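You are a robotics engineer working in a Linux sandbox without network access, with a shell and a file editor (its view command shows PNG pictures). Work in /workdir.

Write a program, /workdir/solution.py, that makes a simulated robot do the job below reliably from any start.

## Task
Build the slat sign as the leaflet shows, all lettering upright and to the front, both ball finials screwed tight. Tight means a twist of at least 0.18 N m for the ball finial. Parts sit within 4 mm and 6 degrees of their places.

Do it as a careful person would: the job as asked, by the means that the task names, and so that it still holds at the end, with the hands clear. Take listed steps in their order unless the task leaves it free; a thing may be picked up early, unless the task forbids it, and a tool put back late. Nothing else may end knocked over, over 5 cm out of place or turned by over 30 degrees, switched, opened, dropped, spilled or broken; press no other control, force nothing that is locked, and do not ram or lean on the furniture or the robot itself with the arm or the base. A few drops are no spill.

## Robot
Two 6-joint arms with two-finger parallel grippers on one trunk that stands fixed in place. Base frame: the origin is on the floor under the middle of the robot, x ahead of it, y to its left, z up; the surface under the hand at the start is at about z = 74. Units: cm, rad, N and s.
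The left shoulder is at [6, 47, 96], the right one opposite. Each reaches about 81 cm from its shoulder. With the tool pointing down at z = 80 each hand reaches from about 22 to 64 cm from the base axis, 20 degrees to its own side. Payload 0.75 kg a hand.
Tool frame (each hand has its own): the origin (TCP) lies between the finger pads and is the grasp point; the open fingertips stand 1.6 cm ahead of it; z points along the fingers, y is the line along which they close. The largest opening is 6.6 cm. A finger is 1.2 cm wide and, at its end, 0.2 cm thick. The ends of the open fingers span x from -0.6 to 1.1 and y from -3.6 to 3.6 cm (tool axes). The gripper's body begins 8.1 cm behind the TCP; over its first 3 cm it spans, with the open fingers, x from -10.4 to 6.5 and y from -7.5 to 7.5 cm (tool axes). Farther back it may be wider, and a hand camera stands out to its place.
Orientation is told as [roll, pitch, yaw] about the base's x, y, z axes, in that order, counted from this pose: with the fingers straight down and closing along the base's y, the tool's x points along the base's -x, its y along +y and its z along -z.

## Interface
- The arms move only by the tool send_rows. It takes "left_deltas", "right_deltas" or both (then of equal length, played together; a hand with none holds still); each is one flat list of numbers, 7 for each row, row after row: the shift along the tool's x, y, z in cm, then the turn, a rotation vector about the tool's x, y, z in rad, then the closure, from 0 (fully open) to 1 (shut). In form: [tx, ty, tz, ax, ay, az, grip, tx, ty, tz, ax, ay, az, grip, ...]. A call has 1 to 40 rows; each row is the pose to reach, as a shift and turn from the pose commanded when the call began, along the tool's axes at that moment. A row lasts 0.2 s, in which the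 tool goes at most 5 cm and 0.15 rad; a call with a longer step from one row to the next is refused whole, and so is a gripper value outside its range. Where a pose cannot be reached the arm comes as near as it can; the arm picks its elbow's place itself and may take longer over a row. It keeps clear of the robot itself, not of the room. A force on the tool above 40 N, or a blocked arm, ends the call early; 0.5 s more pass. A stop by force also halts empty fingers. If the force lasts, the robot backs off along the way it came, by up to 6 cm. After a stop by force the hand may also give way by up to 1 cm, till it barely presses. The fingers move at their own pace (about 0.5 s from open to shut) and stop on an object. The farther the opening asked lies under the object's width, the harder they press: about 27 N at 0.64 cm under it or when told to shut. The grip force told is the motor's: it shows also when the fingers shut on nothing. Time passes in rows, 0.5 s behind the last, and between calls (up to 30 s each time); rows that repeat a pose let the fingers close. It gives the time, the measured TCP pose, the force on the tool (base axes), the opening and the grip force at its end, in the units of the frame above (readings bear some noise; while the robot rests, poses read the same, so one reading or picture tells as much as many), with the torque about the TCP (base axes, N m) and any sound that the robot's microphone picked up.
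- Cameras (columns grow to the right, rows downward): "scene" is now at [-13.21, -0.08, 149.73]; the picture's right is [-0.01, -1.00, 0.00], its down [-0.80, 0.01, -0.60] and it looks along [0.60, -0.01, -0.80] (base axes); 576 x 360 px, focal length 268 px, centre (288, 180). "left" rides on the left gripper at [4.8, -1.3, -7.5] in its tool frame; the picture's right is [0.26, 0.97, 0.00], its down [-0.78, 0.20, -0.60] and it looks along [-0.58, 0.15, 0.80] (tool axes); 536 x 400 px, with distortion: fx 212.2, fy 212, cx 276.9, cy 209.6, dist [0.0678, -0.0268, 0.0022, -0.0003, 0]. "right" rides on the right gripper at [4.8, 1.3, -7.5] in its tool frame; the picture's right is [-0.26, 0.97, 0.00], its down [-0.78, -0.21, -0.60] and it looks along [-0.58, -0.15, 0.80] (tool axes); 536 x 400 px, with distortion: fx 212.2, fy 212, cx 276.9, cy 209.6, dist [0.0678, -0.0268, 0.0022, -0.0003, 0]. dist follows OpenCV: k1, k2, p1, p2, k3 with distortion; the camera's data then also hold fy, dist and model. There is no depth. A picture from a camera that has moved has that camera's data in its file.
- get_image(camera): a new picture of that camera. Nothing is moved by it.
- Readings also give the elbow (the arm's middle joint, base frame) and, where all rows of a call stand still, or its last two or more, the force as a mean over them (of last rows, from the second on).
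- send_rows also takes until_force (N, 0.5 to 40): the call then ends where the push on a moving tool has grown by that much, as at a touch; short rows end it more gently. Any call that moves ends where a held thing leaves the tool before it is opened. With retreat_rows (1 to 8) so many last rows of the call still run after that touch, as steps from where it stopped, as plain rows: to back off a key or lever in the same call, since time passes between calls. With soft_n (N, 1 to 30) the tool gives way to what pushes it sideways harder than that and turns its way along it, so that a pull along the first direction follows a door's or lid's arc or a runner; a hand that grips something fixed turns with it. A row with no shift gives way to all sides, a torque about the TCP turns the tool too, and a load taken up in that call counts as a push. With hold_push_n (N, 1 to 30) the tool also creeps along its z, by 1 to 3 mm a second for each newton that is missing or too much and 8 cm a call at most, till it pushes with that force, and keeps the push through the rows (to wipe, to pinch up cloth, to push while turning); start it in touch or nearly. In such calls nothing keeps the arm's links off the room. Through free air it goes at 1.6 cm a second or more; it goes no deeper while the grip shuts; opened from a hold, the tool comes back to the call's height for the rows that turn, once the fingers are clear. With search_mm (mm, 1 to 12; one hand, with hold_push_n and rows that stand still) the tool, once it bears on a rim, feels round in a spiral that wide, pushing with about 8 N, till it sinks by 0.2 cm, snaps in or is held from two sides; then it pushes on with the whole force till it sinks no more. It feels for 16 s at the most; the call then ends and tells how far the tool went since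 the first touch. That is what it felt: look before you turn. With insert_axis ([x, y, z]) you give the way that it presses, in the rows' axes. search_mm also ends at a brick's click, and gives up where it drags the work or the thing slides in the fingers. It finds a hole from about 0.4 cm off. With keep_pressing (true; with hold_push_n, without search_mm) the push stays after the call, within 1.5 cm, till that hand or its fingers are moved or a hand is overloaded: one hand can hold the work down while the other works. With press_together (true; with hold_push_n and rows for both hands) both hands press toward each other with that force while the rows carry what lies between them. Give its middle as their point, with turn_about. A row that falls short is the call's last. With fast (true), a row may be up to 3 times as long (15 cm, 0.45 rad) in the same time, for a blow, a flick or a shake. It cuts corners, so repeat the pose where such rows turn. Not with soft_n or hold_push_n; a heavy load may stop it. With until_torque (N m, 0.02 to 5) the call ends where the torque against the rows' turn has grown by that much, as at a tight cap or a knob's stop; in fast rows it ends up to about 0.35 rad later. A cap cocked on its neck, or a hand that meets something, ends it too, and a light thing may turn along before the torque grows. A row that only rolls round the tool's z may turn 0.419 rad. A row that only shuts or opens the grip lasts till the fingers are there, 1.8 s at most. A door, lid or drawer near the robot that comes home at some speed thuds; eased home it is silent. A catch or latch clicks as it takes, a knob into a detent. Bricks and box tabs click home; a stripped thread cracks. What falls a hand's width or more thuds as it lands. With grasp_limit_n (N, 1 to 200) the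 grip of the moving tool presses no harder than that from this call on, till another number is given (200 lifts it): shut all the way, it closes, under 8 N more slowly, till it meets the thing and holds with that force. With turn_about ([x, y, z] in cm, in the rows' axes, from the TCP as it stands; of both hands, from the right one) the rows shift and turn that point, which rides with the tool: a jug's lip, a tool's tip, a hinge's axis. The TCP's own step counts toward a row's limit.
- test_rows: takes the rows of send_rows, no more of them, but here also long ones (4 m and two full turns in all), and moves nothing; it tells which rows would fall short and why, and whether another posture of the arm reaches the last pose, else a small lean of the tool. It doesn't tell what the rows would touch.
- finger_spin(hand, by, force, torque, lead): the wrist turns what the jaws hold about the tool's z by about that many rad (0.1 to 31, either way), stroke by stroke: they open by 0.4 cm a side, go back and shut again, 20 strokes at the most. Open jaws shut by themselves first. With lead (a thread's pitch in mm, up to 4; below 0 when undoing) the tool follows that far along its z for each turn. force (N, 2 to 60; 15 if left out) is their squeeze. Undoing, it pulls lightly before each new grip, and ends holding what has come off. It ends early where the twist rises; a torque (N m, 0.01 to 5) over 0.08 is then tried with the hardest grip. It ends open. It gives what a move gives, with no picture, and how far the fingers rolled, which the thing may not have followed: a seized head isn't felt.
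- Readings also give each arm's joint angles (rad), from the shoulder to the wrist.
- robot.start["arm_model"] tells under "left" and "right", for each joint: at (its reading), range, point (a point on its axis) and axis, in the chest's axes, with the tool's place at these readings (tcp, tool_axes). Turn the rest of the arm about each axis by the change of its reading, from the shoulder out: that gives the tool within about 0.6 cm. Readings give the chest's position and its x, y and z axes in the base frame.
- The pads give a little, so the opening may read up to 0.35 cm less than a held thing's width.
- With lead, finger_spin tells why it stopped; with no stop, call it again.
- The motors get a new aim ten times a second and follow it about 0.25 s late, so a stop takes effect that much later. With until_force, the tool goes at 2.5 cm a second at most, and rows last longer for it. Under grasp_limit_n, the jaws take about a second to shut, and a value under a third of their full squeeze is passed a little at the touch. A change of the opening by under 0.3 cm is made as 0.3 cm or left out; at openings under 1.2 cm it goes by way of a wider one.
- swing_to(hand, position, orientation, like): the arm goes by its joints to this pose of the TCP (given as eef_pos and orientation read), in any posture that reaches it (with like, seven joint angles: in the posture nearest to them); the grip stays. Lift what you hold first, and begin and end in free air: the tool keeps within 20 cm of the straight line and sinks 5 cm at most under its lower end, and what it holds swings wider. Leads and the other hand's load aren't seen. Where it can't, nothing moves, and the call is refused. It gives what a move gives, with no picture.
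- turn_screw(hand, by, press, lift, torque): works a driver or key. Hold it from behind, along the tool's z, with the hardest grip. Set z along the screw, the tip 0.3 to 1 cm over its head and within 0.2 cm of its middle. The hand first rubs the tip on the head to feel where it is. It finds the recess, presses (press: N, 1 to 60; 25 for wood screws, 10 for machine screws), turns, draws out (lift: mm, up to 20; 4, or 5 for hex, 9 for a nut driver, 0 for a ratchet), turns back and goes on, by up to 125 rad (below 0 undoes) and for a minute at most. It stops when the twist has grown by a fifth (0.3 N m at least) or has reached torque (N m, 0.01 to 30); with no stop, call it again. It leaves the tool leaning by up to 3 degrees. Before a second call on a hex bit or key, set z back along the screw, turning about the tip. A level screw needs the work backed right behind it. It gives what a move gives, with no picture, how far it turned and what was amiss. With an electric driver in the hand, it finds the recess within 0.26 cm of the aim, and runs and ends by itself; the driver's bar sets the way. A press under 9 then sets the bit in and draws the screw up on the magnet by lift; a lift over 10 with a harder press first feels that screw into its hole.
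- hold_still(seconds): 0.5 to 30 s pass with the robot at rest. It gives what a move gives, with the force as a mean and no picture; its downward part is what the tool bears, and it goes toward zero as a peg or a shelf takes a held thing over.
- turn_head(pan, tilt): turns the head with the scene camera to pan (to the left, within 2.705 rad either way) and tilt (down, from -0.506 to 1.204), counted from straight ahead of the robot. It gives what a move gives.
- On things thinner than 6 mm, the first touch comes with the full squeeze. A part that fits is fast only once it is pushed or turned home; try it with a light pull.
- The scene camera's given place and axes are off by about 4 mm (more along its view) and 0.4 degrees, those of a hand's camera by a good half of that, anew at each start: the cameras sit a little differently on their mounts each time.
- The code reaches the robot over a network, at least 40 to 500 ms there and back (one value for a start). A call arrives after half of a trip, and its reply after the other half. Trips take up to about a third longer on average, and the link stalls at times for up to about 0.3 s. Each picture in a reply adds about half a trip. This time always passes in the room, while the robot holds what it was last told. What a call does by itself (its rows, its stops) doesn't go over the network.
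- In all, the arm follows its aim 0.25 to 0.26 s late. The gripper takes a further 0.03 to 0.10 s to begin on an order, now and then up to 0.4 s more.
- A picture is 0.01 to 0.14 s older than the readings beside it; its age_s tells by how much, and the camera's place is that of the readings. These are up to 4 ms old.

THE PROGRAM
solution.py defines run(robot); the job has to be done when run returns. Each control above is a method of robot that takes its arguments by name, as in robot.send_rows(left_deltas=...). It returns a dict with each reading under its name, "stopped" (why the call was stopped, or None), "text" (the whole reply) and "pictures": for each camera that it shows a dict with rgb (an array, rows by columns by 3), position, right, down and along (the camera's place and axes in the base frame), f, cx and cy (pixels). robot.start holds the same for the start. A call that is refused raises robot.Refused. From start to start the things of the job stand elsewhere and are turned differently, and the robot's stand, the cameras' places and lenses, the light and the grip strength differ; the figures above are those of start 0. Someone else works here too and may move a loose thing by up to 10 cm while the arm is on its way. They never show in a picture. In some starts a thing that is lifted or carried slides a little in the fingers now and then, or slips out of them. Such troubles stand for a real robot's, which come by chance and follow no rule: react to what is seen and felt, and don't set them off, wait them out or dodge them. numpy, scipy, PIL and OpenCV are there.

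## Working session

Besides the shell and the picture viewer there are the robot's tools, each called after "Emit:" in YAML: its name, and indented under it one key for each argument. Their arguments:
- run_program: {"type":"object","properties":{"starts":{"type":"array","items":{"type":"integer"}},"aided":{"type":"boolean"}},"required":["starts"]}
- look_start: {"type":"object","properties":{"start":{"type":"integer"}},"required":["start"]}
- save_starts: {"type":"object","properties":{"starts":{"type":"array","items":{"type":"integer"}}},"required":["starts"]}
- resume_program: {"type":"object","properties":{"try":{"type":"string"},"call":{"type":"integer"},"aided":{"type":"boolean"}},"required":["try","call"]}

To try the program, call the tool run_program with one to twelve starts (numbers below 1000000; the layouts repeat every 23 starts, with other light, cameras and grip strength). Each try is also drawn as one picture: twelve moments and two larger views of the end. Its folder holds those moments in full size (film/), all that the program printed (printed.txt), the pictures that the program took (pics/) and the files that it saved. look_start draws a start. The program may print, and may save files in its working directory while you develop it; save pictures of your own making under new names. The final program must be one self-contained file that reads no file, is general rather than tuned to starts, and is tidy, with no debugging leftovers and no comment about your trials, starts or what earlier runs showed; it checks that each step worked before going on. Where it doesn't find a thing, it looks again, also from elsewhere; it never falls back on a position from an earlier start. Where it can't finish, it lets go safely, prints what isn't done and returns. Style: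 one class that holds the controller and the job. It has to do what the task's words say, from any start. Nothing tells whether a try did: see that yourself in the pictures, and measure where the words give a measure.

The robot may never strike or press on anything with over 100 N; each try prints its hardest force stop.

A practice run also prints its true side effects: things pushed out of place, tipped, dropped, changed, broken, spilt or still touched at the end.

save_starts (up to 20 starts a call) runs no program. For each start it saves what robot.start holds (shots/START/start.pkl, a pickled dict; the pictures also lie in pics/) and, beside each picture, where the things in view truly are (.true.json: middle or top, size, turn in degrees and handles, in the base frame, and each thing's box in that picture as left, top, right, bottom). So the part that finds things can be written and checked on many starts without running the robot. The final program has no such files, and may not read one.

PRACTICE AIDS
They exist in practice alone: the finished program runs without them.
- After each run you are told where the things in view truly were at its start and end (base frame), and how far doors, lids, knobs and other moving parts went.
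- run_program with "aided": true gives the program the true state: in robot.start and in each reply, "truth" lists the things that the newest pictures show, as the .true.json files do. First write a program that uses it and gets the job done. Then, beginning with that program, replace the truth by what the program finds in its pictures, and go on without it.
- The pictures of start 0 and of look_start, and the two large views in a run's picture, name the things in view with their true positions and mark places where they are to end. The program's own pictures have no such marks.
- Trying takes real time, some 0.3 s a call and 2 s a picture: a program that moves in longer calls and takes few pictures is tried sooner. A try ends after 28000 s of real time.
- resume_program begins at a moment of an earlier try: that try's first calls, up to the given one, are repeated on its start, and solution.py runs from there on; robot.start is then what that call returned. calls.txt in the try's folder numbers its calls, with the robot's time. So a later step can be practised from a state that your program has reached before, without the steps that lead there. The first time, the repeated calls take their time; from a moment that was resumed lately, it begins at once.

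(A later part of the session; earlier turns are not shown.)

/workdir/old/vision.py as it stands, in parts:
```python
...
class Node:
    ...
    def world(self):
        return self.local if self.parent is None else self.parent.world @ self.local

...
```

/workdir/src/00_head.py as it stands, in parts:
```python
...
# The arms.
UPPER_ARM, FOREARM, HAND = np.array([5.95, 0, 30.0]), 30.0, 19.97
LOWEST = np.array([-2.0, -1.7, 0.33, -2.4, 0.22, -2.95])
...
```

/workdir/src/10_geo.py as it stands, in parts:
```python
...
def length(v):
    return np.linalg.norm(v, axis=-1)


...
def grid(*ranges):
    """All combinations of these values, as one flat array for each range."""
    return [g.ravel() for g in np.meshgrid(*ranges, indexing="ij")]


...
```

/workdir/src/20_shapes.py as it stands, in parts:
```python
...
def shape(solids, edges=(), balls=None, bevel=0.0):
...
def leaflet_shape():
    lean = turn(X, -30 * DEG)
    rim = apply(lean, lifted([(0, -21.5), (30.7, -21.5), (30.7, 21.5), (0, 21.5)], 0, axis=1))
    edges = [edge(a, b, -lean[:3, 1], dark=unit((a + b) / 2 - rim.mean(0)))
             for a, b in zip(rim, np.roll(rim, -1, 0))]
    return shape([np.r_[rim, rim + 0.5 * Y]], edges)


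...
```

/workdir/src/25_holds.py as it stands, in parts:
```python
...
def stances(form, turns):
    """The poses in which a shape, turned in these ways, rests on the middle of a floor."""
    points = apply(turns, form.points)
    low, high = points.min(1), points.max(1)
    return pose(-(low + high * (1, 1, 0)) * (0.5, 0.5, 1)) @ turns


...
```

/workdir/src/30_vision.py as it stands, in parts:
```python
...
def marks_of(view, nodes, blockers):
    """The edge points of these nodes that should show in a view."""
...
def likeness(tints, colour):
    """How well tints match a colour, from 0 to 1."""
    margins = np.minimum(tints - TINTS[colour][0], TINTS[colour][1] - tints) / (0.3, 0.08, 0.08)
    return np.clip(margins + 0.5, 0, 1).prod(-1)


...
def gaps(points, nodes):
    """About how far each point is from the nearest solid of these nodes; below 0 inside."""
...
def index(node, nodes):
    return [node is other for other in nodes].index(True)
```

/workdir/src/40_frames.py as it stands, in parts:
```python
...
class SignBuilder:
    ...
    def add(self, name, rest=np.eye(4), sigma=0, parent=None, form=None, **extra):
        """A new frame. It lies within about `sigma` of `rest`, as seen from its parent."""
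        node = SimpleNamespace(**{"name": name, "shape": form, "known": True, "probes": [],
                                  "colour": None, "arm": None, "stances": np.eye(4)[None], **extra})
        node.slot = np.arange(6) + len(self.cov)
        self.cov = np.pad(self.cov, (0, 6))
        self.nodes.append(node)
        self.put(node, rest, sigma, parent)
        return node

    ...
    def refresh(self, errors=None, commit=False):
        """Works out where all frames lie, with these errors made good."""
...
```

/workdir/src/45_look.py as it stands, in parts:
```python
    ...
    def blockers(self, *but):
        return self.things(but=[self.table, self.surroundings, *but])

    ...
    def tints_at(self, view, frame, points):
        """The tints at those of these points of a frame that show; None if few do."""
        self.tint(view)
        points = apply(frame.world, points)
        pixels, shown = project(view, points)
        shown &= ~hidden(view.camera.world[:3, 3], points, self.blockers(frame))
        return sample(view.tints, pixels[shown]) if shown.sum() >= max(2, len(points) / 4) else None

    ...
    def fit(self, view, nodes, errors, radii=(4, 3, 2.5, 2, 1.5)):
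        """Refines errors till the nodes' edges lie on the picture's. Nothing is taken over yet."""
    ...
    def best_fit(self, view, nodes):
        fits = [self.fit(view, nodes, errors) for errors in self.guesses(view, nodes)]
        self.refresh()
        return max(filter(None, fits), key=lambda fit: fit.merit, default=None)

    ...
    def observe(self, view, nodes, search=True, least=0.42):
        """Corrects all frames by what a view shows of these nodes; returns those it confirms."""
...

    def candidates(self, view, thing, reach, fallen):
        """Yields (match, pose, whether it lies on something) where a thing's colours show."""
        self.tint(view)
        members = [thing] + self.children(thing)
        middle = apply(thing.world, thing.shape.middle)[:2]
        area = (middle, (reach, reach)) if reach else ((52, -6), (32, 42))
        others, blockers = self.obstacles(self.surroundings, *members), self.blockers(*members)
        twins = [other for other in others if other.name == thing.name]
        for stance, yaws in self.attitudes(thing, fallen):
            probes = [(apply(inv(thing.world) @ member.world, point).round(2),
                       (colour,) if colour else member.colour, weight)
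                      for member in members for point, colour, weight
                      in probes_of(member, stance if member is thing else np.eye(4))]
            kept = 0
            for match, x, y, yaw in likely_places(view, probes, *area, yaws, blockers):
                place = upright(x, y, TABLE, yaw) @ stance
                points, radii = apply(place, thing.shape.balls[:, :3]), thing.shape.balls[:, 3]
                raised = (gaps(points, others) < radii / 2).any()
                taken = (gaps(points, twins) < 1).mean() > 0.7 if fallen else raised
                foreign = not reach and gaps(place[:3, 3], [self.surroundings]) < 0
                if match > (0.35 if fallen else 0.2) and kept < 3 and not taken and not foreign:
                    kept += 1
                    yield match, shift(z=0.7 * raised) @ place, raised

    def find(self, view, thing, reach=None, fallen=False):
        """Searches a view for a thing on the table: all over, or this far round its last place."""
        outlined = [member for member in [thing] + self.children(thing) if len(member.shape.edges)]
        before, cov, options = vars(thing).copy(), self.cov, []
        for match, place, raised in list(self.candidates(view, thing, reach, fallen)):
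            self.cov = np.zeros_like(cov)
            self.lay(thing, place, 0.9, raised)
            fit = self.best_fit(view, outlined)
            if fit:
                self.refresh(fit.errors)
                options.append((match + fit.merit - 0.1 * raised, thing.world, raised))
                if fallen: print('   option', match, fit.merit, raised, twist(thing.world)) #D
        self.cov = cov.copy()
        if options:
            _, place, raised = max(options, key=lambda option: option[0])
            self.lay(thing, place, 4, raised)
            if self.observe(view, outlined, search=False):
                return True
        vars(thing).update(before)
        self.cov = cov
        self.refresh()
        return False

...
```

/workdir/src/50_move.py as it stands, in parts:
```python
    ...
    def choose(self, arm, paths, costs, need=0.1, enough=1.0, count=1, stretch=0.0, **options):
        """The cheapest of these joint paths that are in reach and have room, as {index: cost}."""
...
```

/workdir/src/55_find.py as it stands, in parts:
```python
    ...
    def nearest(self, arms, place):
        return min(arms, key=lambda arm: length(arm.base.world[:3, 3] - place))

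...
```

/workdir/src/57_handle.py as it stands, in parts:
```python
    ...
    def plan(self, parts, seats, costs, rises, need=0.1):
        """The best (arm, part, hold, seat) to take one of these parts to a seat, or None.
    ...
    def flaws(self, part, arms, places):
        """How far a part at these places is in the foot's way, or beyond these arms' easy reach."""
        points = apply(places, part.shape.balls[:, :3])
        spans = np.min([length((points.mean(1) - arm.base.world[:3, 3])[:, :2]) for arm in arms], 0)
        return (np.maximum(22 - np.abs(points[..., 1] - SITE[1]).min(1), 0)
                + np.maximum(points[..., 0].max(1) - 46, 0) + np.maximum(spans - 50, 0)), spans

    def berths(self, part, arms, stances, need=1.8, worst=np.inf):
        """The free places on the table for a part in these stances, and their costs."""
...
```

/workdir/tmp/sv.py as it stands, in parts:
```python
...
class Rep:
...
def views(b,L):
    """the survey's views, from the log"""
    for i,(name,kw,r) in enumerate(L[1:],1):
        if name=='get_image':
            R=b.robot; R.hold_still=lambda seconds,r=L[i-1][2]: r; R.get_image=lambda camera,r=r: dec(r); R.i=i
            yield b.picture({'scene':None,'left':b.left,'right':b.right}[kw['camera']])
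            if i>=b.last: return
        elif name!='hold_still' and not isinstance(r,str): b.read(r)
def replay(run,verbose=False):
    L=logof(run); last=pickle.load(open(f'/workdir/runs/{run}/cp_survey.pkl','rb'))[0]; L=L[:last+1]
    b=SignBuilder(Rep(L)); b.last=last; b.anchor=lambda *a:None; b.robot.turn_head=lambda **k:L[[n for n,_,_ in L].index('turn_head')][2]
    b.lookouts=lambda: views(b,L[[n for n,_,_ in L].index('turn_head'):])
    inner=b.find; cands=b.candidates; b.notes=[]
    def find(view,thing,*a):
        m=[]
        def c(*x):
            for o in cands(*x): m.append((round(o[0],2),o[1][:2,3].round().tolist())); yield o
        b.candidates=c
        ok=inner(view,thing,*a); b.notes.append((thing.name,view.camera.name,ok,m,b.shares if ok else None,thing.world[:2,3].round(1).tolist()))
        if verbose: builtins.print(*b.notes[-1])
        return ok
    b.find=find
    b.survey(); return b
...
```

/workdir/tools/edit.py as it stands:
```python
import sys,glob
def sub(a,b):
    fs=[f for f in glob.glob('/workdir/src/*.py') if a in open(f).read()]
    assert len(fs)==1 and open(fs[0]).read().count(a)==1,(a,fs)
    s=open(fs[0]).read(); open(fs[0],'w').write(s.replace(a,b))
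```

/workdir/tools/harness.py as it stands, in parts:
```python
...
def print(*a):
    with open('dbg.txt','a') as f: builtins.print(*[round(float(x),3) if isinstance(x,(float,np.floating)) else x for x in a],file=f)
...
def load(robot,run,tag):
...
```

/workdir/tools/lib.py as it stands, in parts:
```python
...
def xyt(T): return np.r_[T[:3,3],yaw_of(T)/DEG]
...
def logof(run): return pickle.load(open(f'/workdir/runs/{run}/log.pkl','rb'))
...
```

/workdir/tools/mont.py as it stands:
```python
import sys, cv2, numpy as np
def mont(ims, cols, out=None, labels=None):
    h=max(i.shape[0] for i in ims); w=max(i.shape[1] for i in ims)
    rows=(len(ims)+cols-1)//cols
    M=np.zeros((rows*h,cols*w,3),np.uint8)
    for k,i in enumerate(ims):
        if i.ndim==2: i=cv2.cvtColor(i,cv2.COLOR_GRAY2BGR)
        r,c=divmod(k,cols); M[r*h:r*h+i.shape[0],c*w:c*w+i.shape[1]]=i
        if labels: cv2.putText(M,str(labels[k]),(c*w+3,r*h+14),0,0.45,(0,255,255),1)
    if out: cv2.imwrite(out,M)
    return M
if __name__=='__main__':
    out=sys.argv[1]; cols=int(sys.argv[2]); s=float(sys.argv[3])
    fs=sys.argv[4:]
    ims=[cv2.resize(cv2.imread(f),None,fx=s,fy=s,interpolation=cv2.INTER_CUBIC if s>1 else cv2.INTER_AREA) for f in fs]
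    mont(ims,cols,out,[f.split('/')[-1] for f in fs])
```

View /workdir/tmp/m.png

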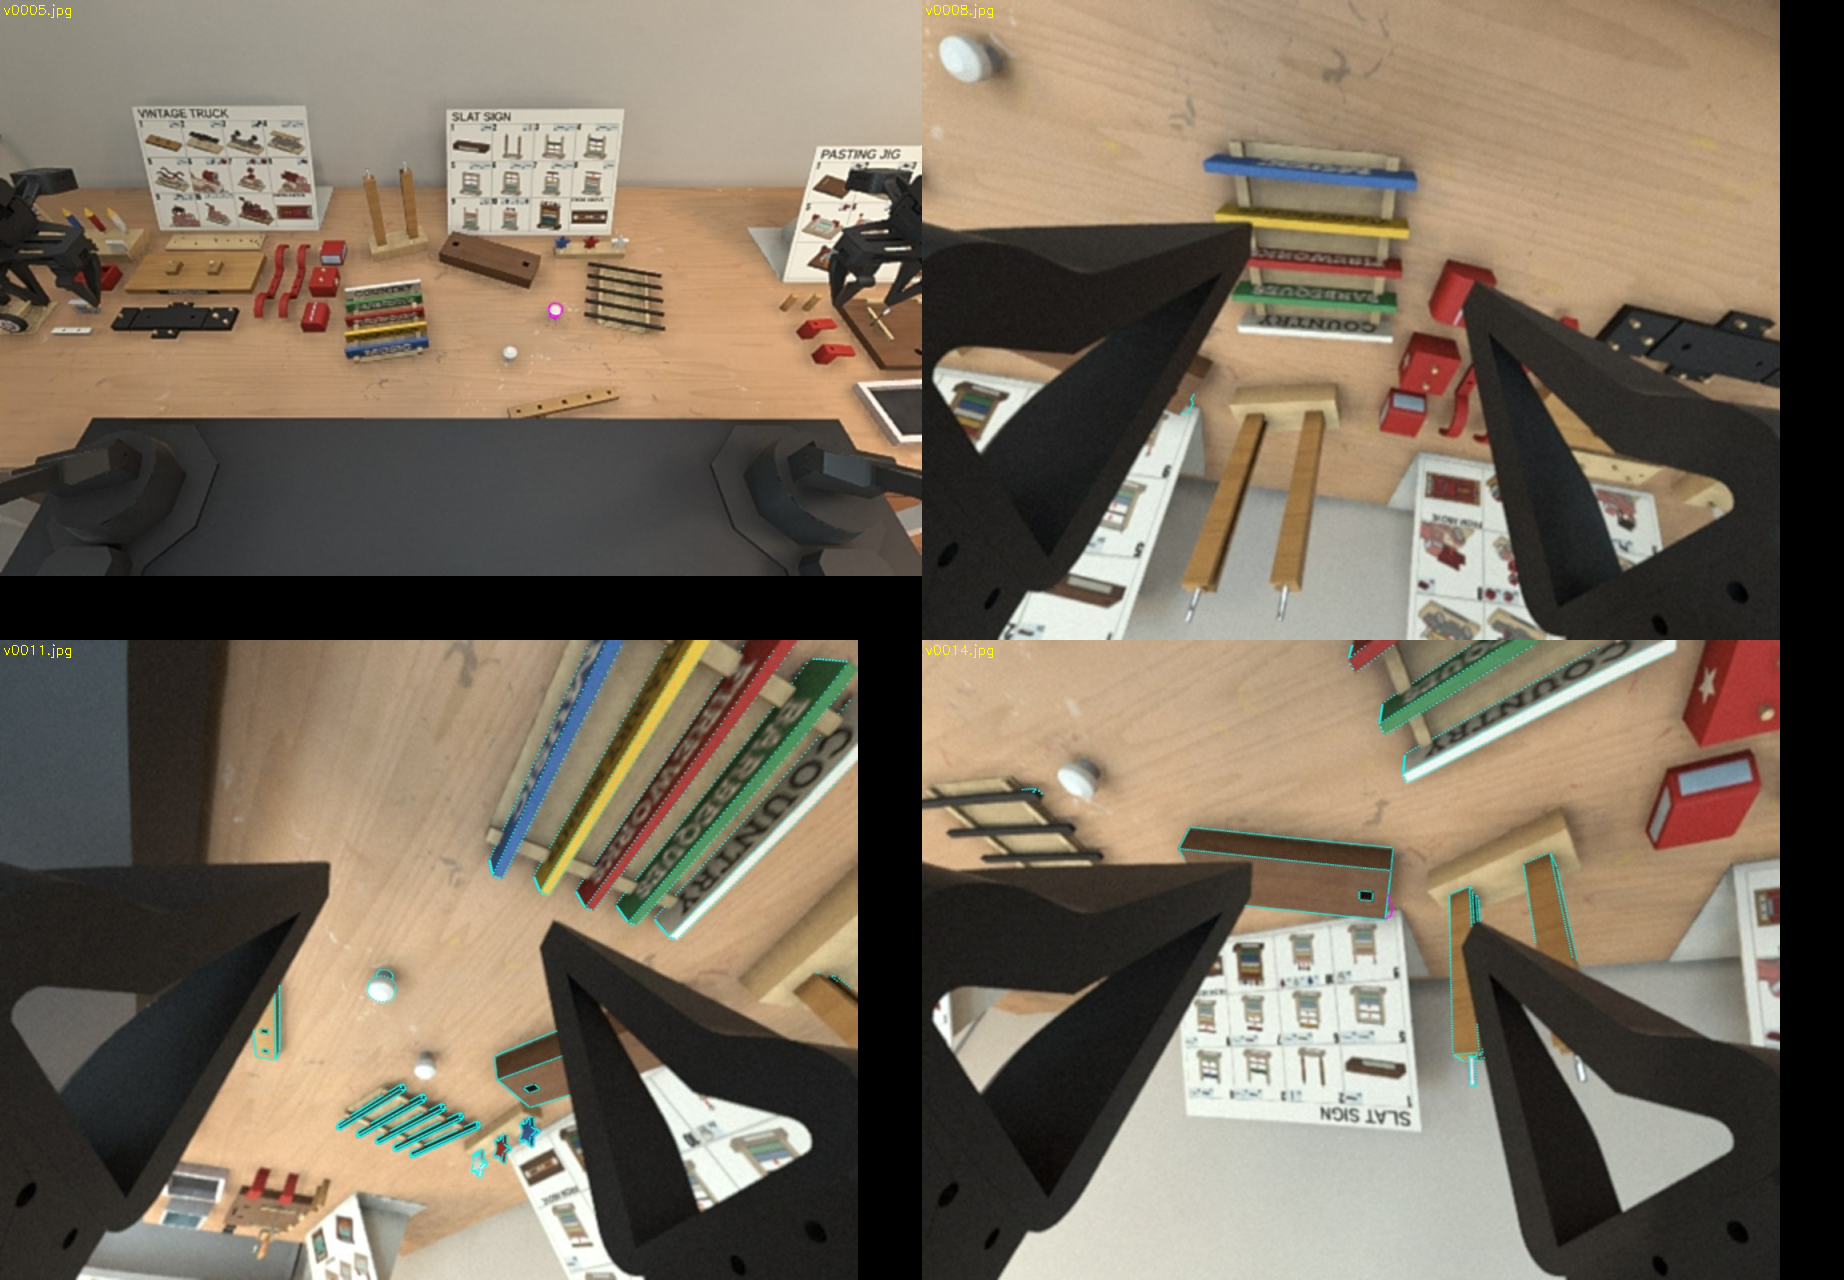

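```bash
cd /workdir; grep -v "option" runs/058_start139/dbg.txt | cut -c1-200 | tail -32; python - <<'E'
import pickle,numpy as np
K=pickle.load(open('tmp/layouts.pkl','rb'))
np.set_printoptions(precision=0,suppress=True,linewidth=200)
for k in (K if isinstance(K,dict) else range(len(K))):
    L=K[k]; o=[]
    for n in('f0','f1','rail'):
        T=L.get(n)
        if T is not None and np.ndim(T)==2: o+= [*T[:2,3], min(np.hypot(T[0,3]-6,T[1,3]-47),np.hypot(T[0,3]-6,T[1,3]+47))]
    print(k,np.array(o))
E
```

```text
# 100 TROUBLE no hand can take the finial
== checkpoint trouble100 call 100 cpu 37
# 122 sought finial [ 75.31 -13.97  76.68   1.73  -1.73  -0.77] None
# 127 sought foot [61.7  -6.86 74.    0.    0.    1.17] None
# 127 TROUBLE no hand can take the finial
== checkpoint trouble127 call 127 cpu 48
# 141 sought finial [ 75.32 -13.92  76.68   1.77  -1.66  -0.74] None
# 145 sought foot [61.7  -6.84 74.    0.    0.    1.17] None
# 145 TROUBLE no hand can take the finial
== checkpoint trouble145 call 145 cpu 51
# 160 sought finial [ 75.53 -12.98  75.51   0.91  -1.12  -1.5 ] None
# 165 sought foot [61.66 -6.87 74.    0.    0.    1.17] None
# 165 TROUBLE no hand can take the finial
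== checkpoint trouble165 call 165 cpu 54
# 180 sought finial [ 73.75 -21.98  74.    -0.    -0.    -0.  ] None
# 185 sought foot [61.65 -6.87 74.    0.    0.    1.17] None
# 185 TROUBLE no hand can take the finial
== checkpoint trouble185 call 185 cpu 60
Traceback (most recent call last):
  File "solution.py", line 2289, in work
    self.clear_way()
    ~~~~~~~~~~~~~~^^
  File "solution.py", line 1741, in clear_way
    self.persist(self.set_aside, self.finials[0], [self.left])
    ~~~~~~~~~~~~^^^^^^^^^^^^^^^^^^^^^^^^^^^^^^^^^^^^^^^^^^^^^^
  File "solution.py", line 2277, in persist
    raise RuntimeError(trouble)
RuntimeError: no hand can take the finial

== checkpoint fail call 185 cpu 60
The sign is not finished: no hand can take the finial. Still to be done: cross rail, post, post, blue slat, yellow slat, red slat, green slat, white slat, spacer, spacer, spacer, spacer, spacer, finia
calls 193 cpu 60
0 [ 46. -20.  48.  36.  -9.  48.  25. -19.  34.]
1 [ 42. -14.  48.  39.  -1.  57.  29.  -7.  46.]
2 [41. 14. 49. 41.  4. 56. 32.  5. 49.]
3 [ 42.  -1.  58.  41. -12.  49.  32.  19.  38.]
4 [39.  6. 53. 45.  6. 56. 32. -4. 50.]
5 [ 39.  -5.  53.  51.  -0.  65.  43. -23.  44.]
6 [ 41. -10.  51.  39. -19.  44.  29. -13.  41.]
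7 [ 39. -22.  42.  46. -13.  52.   0.   0.  47.]
8 [ 40.  -5.  54.  38. -14.  46.  48.  -5.  59.]
9 [ 46.   1.  61.  40. -12.  48.  30. -10.  44.]
10 [43. -9. 53. 49. -6. 59. 26.  8. 44.]
11 [39. -7. 52. 40. -2. 56. 48.  2. 62.]
12 [ 48.  -8.  57.  41.  -1.  58.  57. -10.  63.]
13 [36.  2. 54. 43.  6. 56. 26.  0. 51.]
14 [ 43. -15.  49.  45.  -9.  54.  34.   6.  50.]
15 [ 39.  -8.  52.  46. -13.  53.  31.  -8.  46.]
16 [ 41. -17.  46.  42.  -6.  55.  47.  -5.  58.]
17 [55.  1. 67. 38. -6. 52. 47. -3. 60.]
18 [ 55.  10.  62.  41. -12.  50.  35. -19.  40.]
19 [ 43.  -1.  58.  41. -10.  51.  29.  -3.  50.]
20 [41.  8. 52. 38.  3. 55. 49.  3. 62.]
21 [47.  5. 59. 47. -5. 59. 37.  5. 52.]
22 [ 41. -15.  47.  42.  -5.  55.  51.  -7.  61.]
```

```bash
cd /workdir; sed -n 80,120p tools/lib.py; cat tmp/r5.py | head -60; ls runs/058_start129; free -m
```

```text
    f=SignBuilder(Replay(pickle.load(open('/workdir/shots/0/start.pkl','rb'))))
    for old,new in zip(b.nodes,f.nodes):
        if old.name!='other kits': old.shape=new.shape
        for k,v in new.__dict__.items():
            if k in('holds','probes','stances') or not hasattr(old,k): setattr(old,k,v)
    b.racks=[b.post_rack,b.slat_rack,b.spacer_rack,b.star_rack]
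    for a in b.arms: a.hold=getattr(a,'hold',None)
def logof(run): return pickle.load(open(f'/workdir/runs/{run}/log.pkl','rb'))
def dec(r):
    r=dict(r)
    if r.get('pictures'): r['pictures']={c:{**p,'rgb':cv2.imdecode(p['rgb'],1) if p['rgb'].ndim<3 else p['rgb']} for c,p in r['pictures'].items()}
    return r

def save(*a): pass
import sys; sys.path.insert(0,'/workdir/tools'); sys.path.insert(0,'/workdir/tmp')
from cov import *
def takes(b,part,need=0.1):
    out=[]
    for arm in b.arms:
        n=0
        for holds in part.holds:
            tools=part.world@holds.taken; tools=np.concatenate([tools,shift(z=holds.lift[0])@tools[:,2:]],1)
            n+=len(b.choose(arm,b.posture(arm,tools),holds.cost,need=need,enough=0.3,count=200,width=holds.opening[0],ignore=[b.surroundings,*arm.other.body]))
        out.append(n)
    return out
def places(b,part,joint,k):
    out=[]
    for arm in b.arms:
        holds=part.holds[k]; seats,costs,rises=b.seats_of(joint)
        out.append(len(b.placings(arm,part,holds.held,holds.opening[0],seats,np.add.outer(costs,holds.cost),rises,count=50)))
    return out
if __name__=='__main__':
  for run in sys.argv[1:]:
    for n in (3,5,7,9,11):
        if not os.path.exists(f'runs/{run}/cp_{n}.pkl'): continue
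        b=load(run,str(n)); parts,joint=step(b,n); part=parts[0]; T=part.world.copy(); row=[]
        for a in b.arms: a.q=b.posture(a,pose((24,52*a.side,107),DOWN))
        for roll,k in ((90,2),(-90,1)):
            P=T@shift(0,-np.sign(roll)*0.6,0.8+0.4)@turn(X,roll*DEG)@shift(z=-1.45); b.put(part,P,0); b.refresh()
            c=tryplan(b,part,joint); row.append((takes(b,part),takes(b,part,-0.3),places(b,part,joint,1),places(b,part,joint,2),c and round(c)))
        print(run,part.name,T[:2,3].round(),*row,flush=True)
calls.txt
cp_survey.pkl
dbg.txt
film
film.png
pics
printed.txt
solution.py
v0000.jpg
v0005.jpg
v0008.jpg
v0011.jpg
v0014.jpg
v0018.jpg
v0021.jpg
v0024.jpg
               total        used        free      shared  buff/cache   available
Mem:            3984         434        3313          13         522        3550
Swap:              0           0           0
```

```bash
cd /workdir; cat > tmp/m1.py <<'E'
import sys; sys.path.insert(0,'/workdir/tools')
from lib import *
import resource
b=load(sys.argv[1],'survey')
def mem(): return resource.getrusage(resource.RUSAGE_SELF).ru_maxrss//1024
print('mem',mem())
b.finials.sort(key=lambda part: -part.world[1, 3])
for part,arms in((b.rail,b.arms),(b.finials[1],[b.right]),(b.finials[0],[b.left])):
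    t=time.time()
    worst = b.flaws(part, arms, part.world[None])[0] - 2
    seats, costs = b.berths(part, arms, part.stances[:1], 3.2, worst)
    print(part.name,xyt(part.world),len(seats),mem(),time.time()-t,flush=True)
    if len(seats): p=b.plan([part],seats,costs,3); print(mem(),time.time()-t,flush=True)
E
python tmp/m1.py 058_start129; python tmp/m1.py 058_start139; tail -3 runs/058_start129/calls.txt
```

```text
mem 148
cross rail [ 26.8    0.11  74.   -84.21] 1084 207 0.20792078971862793
plan cross rail right [0.   0.   0.45 0.   3.14 0.  ] -13.132649952693685
1378 7.384976625442505
finial [37.07  1.78 74.    0.  ] 2796 1378 0.014686822891235352
plan finial right [ 0.04  0.09  0.75 -1.66  2.49  0.15] -14.901750152671996
1378 4.9352452754974365
finial [43.38  5.65 74.    0.  ] 1572 1378 0.014049053192138672
plan finial left [-0.   -0.15  0.75  2.22 -2.22 -0.  ] -15.599942024469726
1378 1.8263020515441895
mem 149
cross rail [ 24.44 -19.27  74.   -78.01] 480 206 0.17241573333740234
plan cross rail right [ 0.    0.    0.45  0.    3.13 -0.22] -2.6099885080635423
719 1.47998046875
finial [34.69 -9.82 74.    0.  ] 1464 719 0.014283895492553711
plan finial right [ 0.11 -0.11  0.75  2.9  -1.2   0.  ] -15.599931554469727
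1031 2.357079267501831
finial [69.55  1.51 74.   -0.  ] 3492 1031 0.014414072036743164
1031 0.020508527755737305
23 68.8 s hold_still
24 69.2 s get_image
25 78.3 s send_rows
```

```bash
cd /workdir; cat > tmp/ed.py <<'E'
import sys; sys.path.insert(0,'/workdir/tools')
from edit import sub
sub('''        It returns {cost: (seat, way)}. The costs come as a row for each seat.
        """
        seat, way = grid(np.arange(len(seats)), np.arange(len(ways)))
''','''        It returns {cost: (seat, way)}. The costs come as a row for each seat. Of very many
        pairs, only a sample is tried.
        """
        pairs = self.random.permutation(costs.size)[:30000]
        seat, way = np.divmod(pairs, len(ways))
''')
sub('''self.choose(arm, paths, costs.ravel(), enough=0.6''','''self.choose(arm, paths, costs.ravel()[pairs], enough=0.6''')
E
python tmp/ed.py; python tmp/m1.py 058_start129;  python tmp/sv.py 058_start139 | grep -i "finial\|leaflet"
```

```text
mem 148
cross rail [ 26.8    0.11  74.   -84.21] 1084 208 0.18973731994628906
plan cross rail right [0.   0.   0.45 0.   3.14 0.  ] -13.132684017693686
317 1.6863317489624023
finial [37.07  1.78 74.    0.  ] 2796 317 0.014129638671875
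plan finial right [ 0.04  0.09  0.75 -1.66  2.49  0.15] -14.901865428671995
317 0.8249952793121338
finial [43.38  5.65 74.    0.  ] 1572 317 0.013755321502685547
plan finial left [-0.15  0.    0.75  0.    3.14  0.  ] -15.599975835469726
317 0.7688508033752441
leaflet scene True [(np.float32(0.98), [72.0, -17.0]), (np.float32(0.89), [71.0, -23.0]), (np.float32(0.86), [71.0, -15.0])] (5, array([0.91]), array([119])) [72.2, -18.1]
finial scene True [(np.float32(0.89), [34.0, -10.0]), (np.float32(0.88), [45.0, -21.0]), (np.float32(0.77), [76.0, -39.0])] (0, array([0.45]), array([12])) [35.3, -10.0]
finial scene False [(np.float32(0.88), [45.0, -21.0]), (np.float32(0.77), [76.0, -39.0])] None [0.0, 0.0]
   suspect ['hand', 'hand', 'foot', 'cross rail', 'finial', 'post rack', 'slat rack', 'spacer rack', 'star rack'] [ 11   0 145 223 144 126  99 115 109   0   0   0   0   0  38   0   0   0] [0.59 0.   0.85 0.54 0.83 0.91 0.94 0.91 0.88 0.   0.   0.   0.   0.   0.22 0.   0.   0.  ] [0.65 0.   0.85 0.55 0.83 0.91 0.92 0.91 0.88 0.   0.   0.   0.   0.   0.69 0.   0.   0.  ] [array([ 0.04, -0.04,  0.02, -0.  , -0.  , -0.  ]), array([0., 0., 0., 0., 0., 0.]), array([ 0.21,  0.14,  0.  , -0.  , -0.  ,  0.  ]), array([-0.06, -0.06,  0.  , -0.  , -0.  ,  0.  ]), array([-0.32, -0.04,  0.  ,  0.  , -0.  , -0.  ]), array([-0.07,  0.12, -0.  ,  0.  ,  0.  ,  0.  ]), array([ 0.03,  0.02, -0.  ,  0.  ,  0.  ,  0.01]), array([-0.04, -0.08,  0.  , -0.  , -0.  ,  0.  ]), array([-0.07, -0.07,  0.  , -0.  , -0.  ,  0.  ])]
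finial left True [(np.float32(0.77), [70.0, 4.0]), (np.float32(0.6), [79.0, -2.0])] (0, array([0.53]), array([6])) [69.7, 1.7]
```

```bash
cd /workdir; cat > tmp/ed.py <<'E'
import sys; sys.path.insert(0,'/workdir/tools')
from edit import sub
sub('''    return shape([np.r_[rim, rim + 0.5 * Y]], edges)''','''    return shape([np.r_[rim, rim * (1, 1, 0) + 0.5 * Y]], edges)''')
sub('''        node = SimpleNamespace(**{"name": name, "shape": form, "known": True, "probes": [],
                                  "colour": None, "arm": None, "stances": np.eye(4)[None], **extra})
''','''        node = SimpleNamespace(**{
            "name": name, "shape": form, "known": True, "probes": [], "colour": None, "arm": None,
            "stances": np.eye(4)[None], "holds": [], **extra})
''')
sub('''                if match > (0.35 if fallen else 0.2) and kept < 3 and not taken and not foreign:
''','''                amiss = taken or foreign or (thing.holds and self.is_remote(place[:3, 3]))
                if match > (0.35 if fallen else 0.2) and kept < 3 and not amiss:
''')
sub('''    def candidates(self, view, thing, reach, fallen):
''','''    def is_remote(self, place):
        """Tells whether no hand could take a part at this place."""
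        span = length((self.nearest(self.arms, place).base.world[:3, 3] - place)[:2])
        return span > REACH or gaps(place, [self.leaflet]) < 3

    def candidates(self, view, thing, reach, fallen):
''')
sub('''            fit = self.best_fit(view, outlined)
            if fit:
''','''            fit = self.best_fit(view, outlined)
            if fit and fit.shown.sum() > 8:
''')
sub('''UPPER_ARM, FOREARM, HAND = np.array([5.95, 0, 30.0]), 30.0, 19.97''','''UPPER_ARM, FOREARM, HAND, REACH = np.array([5.95, 0, 30.0]), 30.0, 19.97, 73.0''')
E
python tmp/ed.py; cat > tmp/sv2.py <<'E'
import sys; sys.path.insert(0,'/workdir/tmp')
from sv import *
import lib
lib.print=lambda *a,**k:None
for run in sys.argv[1:]:
    try: b=replay(run)
    except Exception as e: builtins.print(run,'FAIL',repr(e)); continue
    ref=load(run,'survey'); d=[]
    for n in 'foot rail post_rack slat_rack spacer_rack star_rack leaflet'.split(): d.append(length((getattr(b,n).world-getattr(ref,n).world)[:2,3]))
    for f in b.finials: d.append(min(length((f.world-g.world)[:2,3]) for g in ref.finials))
    builtins.print(run,np.array(d).round(1),[(n[1][0],n[2],n[4] and (round(float(n[4][1][0]),2),int(n[4][2][0]))) for n in b.notes if n[0]=='finial'],'gap',np.array([gaps(p.world[:3,3],[b.leaflet]) for p in b.finials+[b.rail]]),flush=True)
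E
(python tmp/sv2.py 058_start139 058_start127 058_start128 058_start130 058_start131 058_start132 > tmp/o1.txt 2>&1 &  python tmp/sv2.py 058_start133 058_start134 058_start135 058_start136 058_start137 > tmp/o2.txt 2>&1; wait); grep -v suspect tmp/o1.txt tmp/o2.txt | cut -c1-250
```

```text
tmp/o1.txt:058_start139 [ 0.   0.   0.   0.   0.   0.   0.   0.  14.9] [('s', True, (0.45, 12)), ('s', False, None), ('l', False, None), ('l', True, (0.61, 19))] gap [10. 10. 10.]
tmp/o1.txt:058_start127 [0. 0. 0. 0. 0. 0. 0. 0. 0.] [('s', True, (0.61, 9)), ('s', True, (0.61, 9))] gap [10. 10. 10.]
tmp/o1.txt:058_start128 [0. 0. 0. 0. 0. 0. 0. 0. 0.] [('s', True, (0.58, 10)), ('s', False, None), ('l', True, (0.71, 26))] gap [10. 10. 10.]
tmp/o1.txt:058_start130 [0. 0. 0. 0. 0. 0. 0. 0. 0.] [('s', True, (0.62, 11)), ('s', True, (0.59, 12))] gap [10. 10. 10.]
tmp/o1.txt:058_start131 [0. 0. 0. 0. 0. 0. 0. 0. 0.] [('s', True, (0.55, 9)), ('s', True, (0.47, 9))] gap [10. 10. 10.]
tmp/o1.txt:058_start132 [0. 0. 0. 0. 0. 0. 0. 0. 0.] [('s', True, (0.57, 12)), ('s', True, (0.46, 12))] gap [10. 10. 10.]
tmp/o2.txt:058_start133 [0. 0. 0. 0. 0. 0. 0. 0. 0.] [('s', True, (0.42, 11)), ('s', False, None), ('l', False, None), ('l', False, None), ('l', True, (0.49, 28))] gap [10. 10. 10.]
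tmp/o2.txt:058_start134 [0. 0. 0. 0. 0. 0. 0. 0. 0.] [('s', True, (0.53, 10)), ('s', False, None), ('l', True, (0.65, 22))] gap [10. 10. 10.]
tmp/o2.txt:058_start135 [0. 0. 0. 0. 0. 0. 0. 0. 0.] [('s', False, None), ('s', False, None), ('l', False, None), ('l', False, None), ('l', True, (0.66, 26)), ('l', True, (0.54, 14))] gap [10. 10. 10.]
tmp/o2.txt:058_start136 [0. 0. 0. 0. 0. 0. 0. 0. 0.] [('s', True, (0.61, 10)), ('s', True, (0.6, 10))] gap [10. 10. 10.]
tmp/o2.txt:058_start137 [0. 0. 0. 0. 0. 0. 0. 0. 0.] [('s', True, (0.54, 9)), ('s', True, (0.54, 9))] gap [10. 10. 10.]
```

```bash
cd /workdir; cat > tmp/sv3.py <<'E'
import sys; sys.path.insert(0,'/workdir/tmp')
from sv import *
import lib
lib.print=lambda *a,**k:None
for run in sys.argv[1:]:
    L=logof(run); last=pickle.load(open(f'/workdir/runs/{run}/cp_survey.pkl','rb'))[0]; L=L[:last+1]
    b=load(run,'survey'); b.robot=Rep(L); b.last=last
    rows=[]
    for view in views(b,L[[n for n,_,_ in L].index('turn_head'):]):
        b.observe(view,b.parts)
        row=[]
        for f in b.finials+[b.rail]:
            keep,cov=vars(f).copy(),b.cov.copy(); T=f.world.copy(); sh=marks_of(view,[f],b.blockers()).totals[0]
            f.known=False; ok=b.find(view,f)
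            row.append('%2d:%s'%(sh,('%.2f'%b.shares[1][0] if length((f.world-T)[:2,3])<2 else 'BAD%s'%f.world[:2,3].round()) if ok else ' -- '))
            vars(f).update(keep); b.cov=cov; b.refresh()
        rows.append(row)
    builtins.print(run)
    for r,f in zip(zip(*rows),b.finials+[b.rail]): builtins.print('  ',f.world[:2,3].round(),*r,flush=True)
E
(python tmp/sv3.py 058_start127 058_start128 058_start130 058_start131 058_start132 > tmp/o1.txt 2>&1 &  python tmp/sv3.py 058_start133 058_start134 058_start135 058_start136 058_start137 > tmp/o2.txt 2>&1; wait); grep -hv suspect tmp/o1.txt tmp/o2.txt | cut -c1-250
```

```text
058_start127
   [39. -3.]  9:0.61 35:0.74 25:0.68  8:0.72 34:0.70 28:0.64  0: -- 
   [38. -8.]  9:0.61 38:0.75 23:0.71 13:0.78 31:0.51 30:0.59  0: -- 
   [48.  1.] 60:0.76 18: --  132:0.85 203:0.80  0: --  125:0.81 204:0.85
058_start128
   [46. -9.] 10: --   0: --  23:0.70 33:0.76  0:BAD[ 46. -23.] 31:0.50 21:0.67
   [39. -2.] 11:0.42 27:0.70 25:0.72  0: --  21:0.52 27:0.46  0: -- 
   [ 55. -11.] 64:0.89  0: --  72:0.90 133:0.85 81:0.84 169:0.86 200:0.77
058_start130
   [ 45. -10.] 11:0.62  0: --  22:0.74 34:0.77 13:0.51 32:0.43 10:0.82
   [ 42. -16.] 12:0.59  7: --  21:0.75 36:0.81 26:0.46 35:0.44  0: -- 
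   [34.  5.] 57:0.80 166:0.78 220:0.80 13: --  129:BAD[39.  5.] 138:0.81 55: -- 
058_start131
   [ 46. -13.]  9: --   0: --  21:0.60 32:0.75 18: --  34:0.59 11:0.83
   [39. -7.]  9:0.47 17:0.76 23:0.64 13:0.67 29:0.46 30:0.49  0: -- 
   [30. -8.] 66:0.77 54:0.77 81:0.77  0: --  118:0.75 144:0.74  0: -- 
058_start132
   [ 41. -17.] 12: --   0: --  21:0.70 38:0.80 25:0.58 34:0.68  0: -- 
   [41. -6.] 12:0.47 27:0.77 23:0.69 36:0.77 18:0.65 29:0.60  0: -- 
   [47. -5.] 75:0.83  0: --  117:0.83 193:0.84 34: --  156:0.77 171:0.85
058_start133
   [38. -6.] 11: --  37:0.67 24:0.54  0: --  31:0.52 30:0.52  0: -- 
   [54.  1.] 10: --   0: --   0: --  28:0.49  0: --   0:BAD[55. 11.] 27:0.58
   [47. -3.] 71:0.79  0: --  128:0.78 201:0.87 31: --  154:0.76 191:0.91
058_start134
   [ 40. -12.] 10:0.53 24:0.83 21:0.67 36:0.77 20:0.58 32:0.60  0: -- 
   [54. 10.] 10:BAD[ 55. -11.] 22:0.65 31:0.72 29:0.76  0: --  22:0.73 25:0.73
   [ 35. -19.] 72:0.82 32: --  118:0.85 140:0.75 61:0.86 128:0.72  0: -- 
058_start135
   [42. -2.] 10: --   2: --  26:0.66 24:BAD[ 41. -11.] 30:0.55 27:BAD[ 41. -11.] 15:0.73
   [ 52. -12.]  6:BAD[ 42. -11.]  0: --  14:0.55 16:BAD[ 41. -11.]  4:BAD[ 41. -11.] 21:BAD[ 41. -11.] 20: -- 
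   [28. -3.] 69:0.82 101: --  123:0.76  0: --  52: --  215:0.88  0: -- 
058_start136
   [41.  9.] 10:0.61 29:0.46 32:0.44  0: --  14: --  23:0.43 36:0.55
   [38.  3.] 10:0.61 33:0.47 29: --   0: --  30:0.54 25: --   0: -- 
   [49.  3.] 63:0.83 27: --  143:0.77 207:0.83  0: --  109:0.73 191:0.82
058_start137
   [46. -5.]  9:0.54  0: --  24:0.69 32:0.65  0: --  14:0.53 33:0.67
   [46.  5.]  9:0.54  0: --  18:0.67 32:0.50  0: --  23:0.62 33:0.64
   [36.  5.] 62:0.81 233:0.89 213:0.84  0: --  124:0.90 137:0.82 18: -- 
```

```bash
cd /workdir; cat > tmp/sv4.py <<'E'
import sys; sys.path.insert(0,'/workdir/tmp')
from sv import *
import lib
lib.print=lambda *a,**k:None
for run in sys.argv[1:]:
    L=logof(run); last=pickle.load(open(f'/workdir/runs/{run}/cp_survey.pkl','rb'))[0]; L=L[:last+1]
    b=load(run,'survey'); b.robot=Rep(L); b.last=last
    rows=[]
    for view in views(b,L[[n for n,_,_ in L].index('turn_head'):]):
        b.observe(view,b.parts)
        row=[]
        for part in b.finials:
            points = [point * (1, 0, 1) - 0.25 * Z for point, _, weight in part.probes if weight > 0]
            t=b.tints_at(view,part,points)
            row.append(' -- ' if t is None else '%.2f'%likeness(t,'white').mean()+(str(np.median(t,0)) if likeness(t,'white').mean()<.6 else ''))
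        rows.append(row)
    for r,f in zip(zip(*rows),b.finials): builtins.print(run[-3:],f.world[:2,3].round(),*r,flush=True)
E
(python tmp/sv4.py 058_start127 058_start128 058_start130 058_start131 058_start132 058_start139 056_start11{5,6,7,8,9} > tmp/o1.txt 2>&1 &  python tmp/sv4.py 058_start133 058_start134 058_start135 058_start136 058_start137 056_start12{0,1,2,3,4,5,6} > tmp/o2.txt 2>&1; wait); grep -hv suspect tmp/o1.txt tmp/o2.txt | cut -c1-250
```

```text
127 [39. -3.] 1.00 1.00 1.00  --  1.00 1.00  -- 
127 [38. -8.] 1.00 1.00 1.00 1.00 1.00 1.00  -- 
128 [46. -9.] 1.00  --  1.00 1.00  --  1.00 1.00
128 [39. -2.] 1.00 1.00 1.00  --  1.00 1.00  -- 
130 [ 45. -10.] 1.00  --  1.00 1.00  --  1.00 1.00
130 [ 42. -16.] 1.00  --  1.00 1.00 1.00 1.00  -- 
131 [ 46. -13.] 1.00  --  1.00 1.00 1.00 1.00 1.00
131 [39. -7.] 1.00  --  1.00 1.00 1.00 1.00  -- 
132 [ 41. -17.] 1.00  --  1.00 1.00 1.00 1.00  -- 
132 [41. -6.] 1.00 1.00 1.00 1.00 1.00 1.00  -- 
139 [ 35. -10.] 1.00 1.00 1.00  --  1.00 1.00  -- 
139 [70.  1.]  --   --   --   --   --   --   -- 
115 [41. -5.] 1.00 1.00 1.00 1.00 1.00 1.00  -- 
115 [ 39. -16.] 1.00  --  1.00 1.00 1.00 1.00  -- 
116 [ 35. -10.] 1.00 1.00 1.00  --  1.00 1.00  -- 
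116 [ 46. -22.] 0.87  --  1.00 0.98 0.01[-0.05 -0.01 -0.  ] 0.00[ 0.01  0.01 -0.01]  -- 
117 [39. -1.] 1.00 1.00 1.00  --  1.00 1.00  -- 
117 [ 42. -15.] 1.00  --  1.00 1.00 1.00 1.00  -- 
118 [41. 14.] 1.00 1.00 1.00  --   --  1.00 1.00
118 [41.  3.] 1.00 1.00 1.00  --  1.00 1.00 1.00
119 [ 40. -12.] 1.00 1.00 1.00 1.00 1.00 1.00  -- 
119 [42. -1.] 1.00 1.00 1.00 1.00 1.00 1.00 1.00
133 [38. -6.] 1.00 1.00 1.00  --  1.00 1.00  -- 
133 [54.  1.] 1.00  --   --  1.00  --   --  1.00
134 [ 40. -12.] 1.00 1.00 1.00 1.00 1.00 1.00  -- 
134 [54. 10.] 1.00 1.00 1.00 1.00  --  1.00 1.00
135 [42. -2.] 1.00  --  1.00 1.00 1.00 1.00 1.00
135 [ 52. -12.] 1.00  --  0.50[-0.31 -0.04  0.22] 0.76  --  0.00[-0.21  0.05  0.15] 0.50[-0.25 -0.06  0.2 ]
136 [41.  9.] 1.00 1.00 1.00  --   --  1.00 1.00
136 [38.  3.] 1.00 1.00 1.00  --  1.00 1.00  -- 
137 [46. -5.] 1.00  --  1.00 1.00  --   --  1.00
137 [46.  5.] 1.00  --   --  1.00  --  1.00 1.00
120 [44.  6.] 1.00  --  1.00 1.00  --  1.00 1.00
120 [38.  6.] 1.00 1.00 1.00  --  1.00 1.00  -- 
121 [52.  0.] 1.00  --   --  1.00  --   --  1.00
121 [39. -5.] 1.00 1.00 1.00  --  1.00 1.00  -- 
122 [ 41. -10.] 1.00 1.00 1.00 1.00 1.00 1.00  -- 
122 [ 39. -18.] 1.00  --  1.00 1.00 1.00 1.00  -- 
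123 [ 46. -14.] 1.00  --  1.00 1.00 1.00 1.00  -- 
123 [ 38. -22.] 1.00  --  1.00 1.00 1.00  --   -- 
124 [40. -5.] 1.00 1.00 1.00 1.00 1.00 1.00  -- 
124 [ 38. -15.] 1.00 1.00 1.00 1.00 1.00 1.00  -- 
125 [46.  1.] 1.00  --  1.00 1.00  --  1.00 1.00
125 [ 39. -12.] 1.00 1.00 1.00 1.00 1.00 1.00  -- 
126 [43. -9.] 1.00  --  1.00 1.00  --  1.00  -- 
126 [49. -6.] 1.00  --  1.00 1.00  --  1.00 1.00
```

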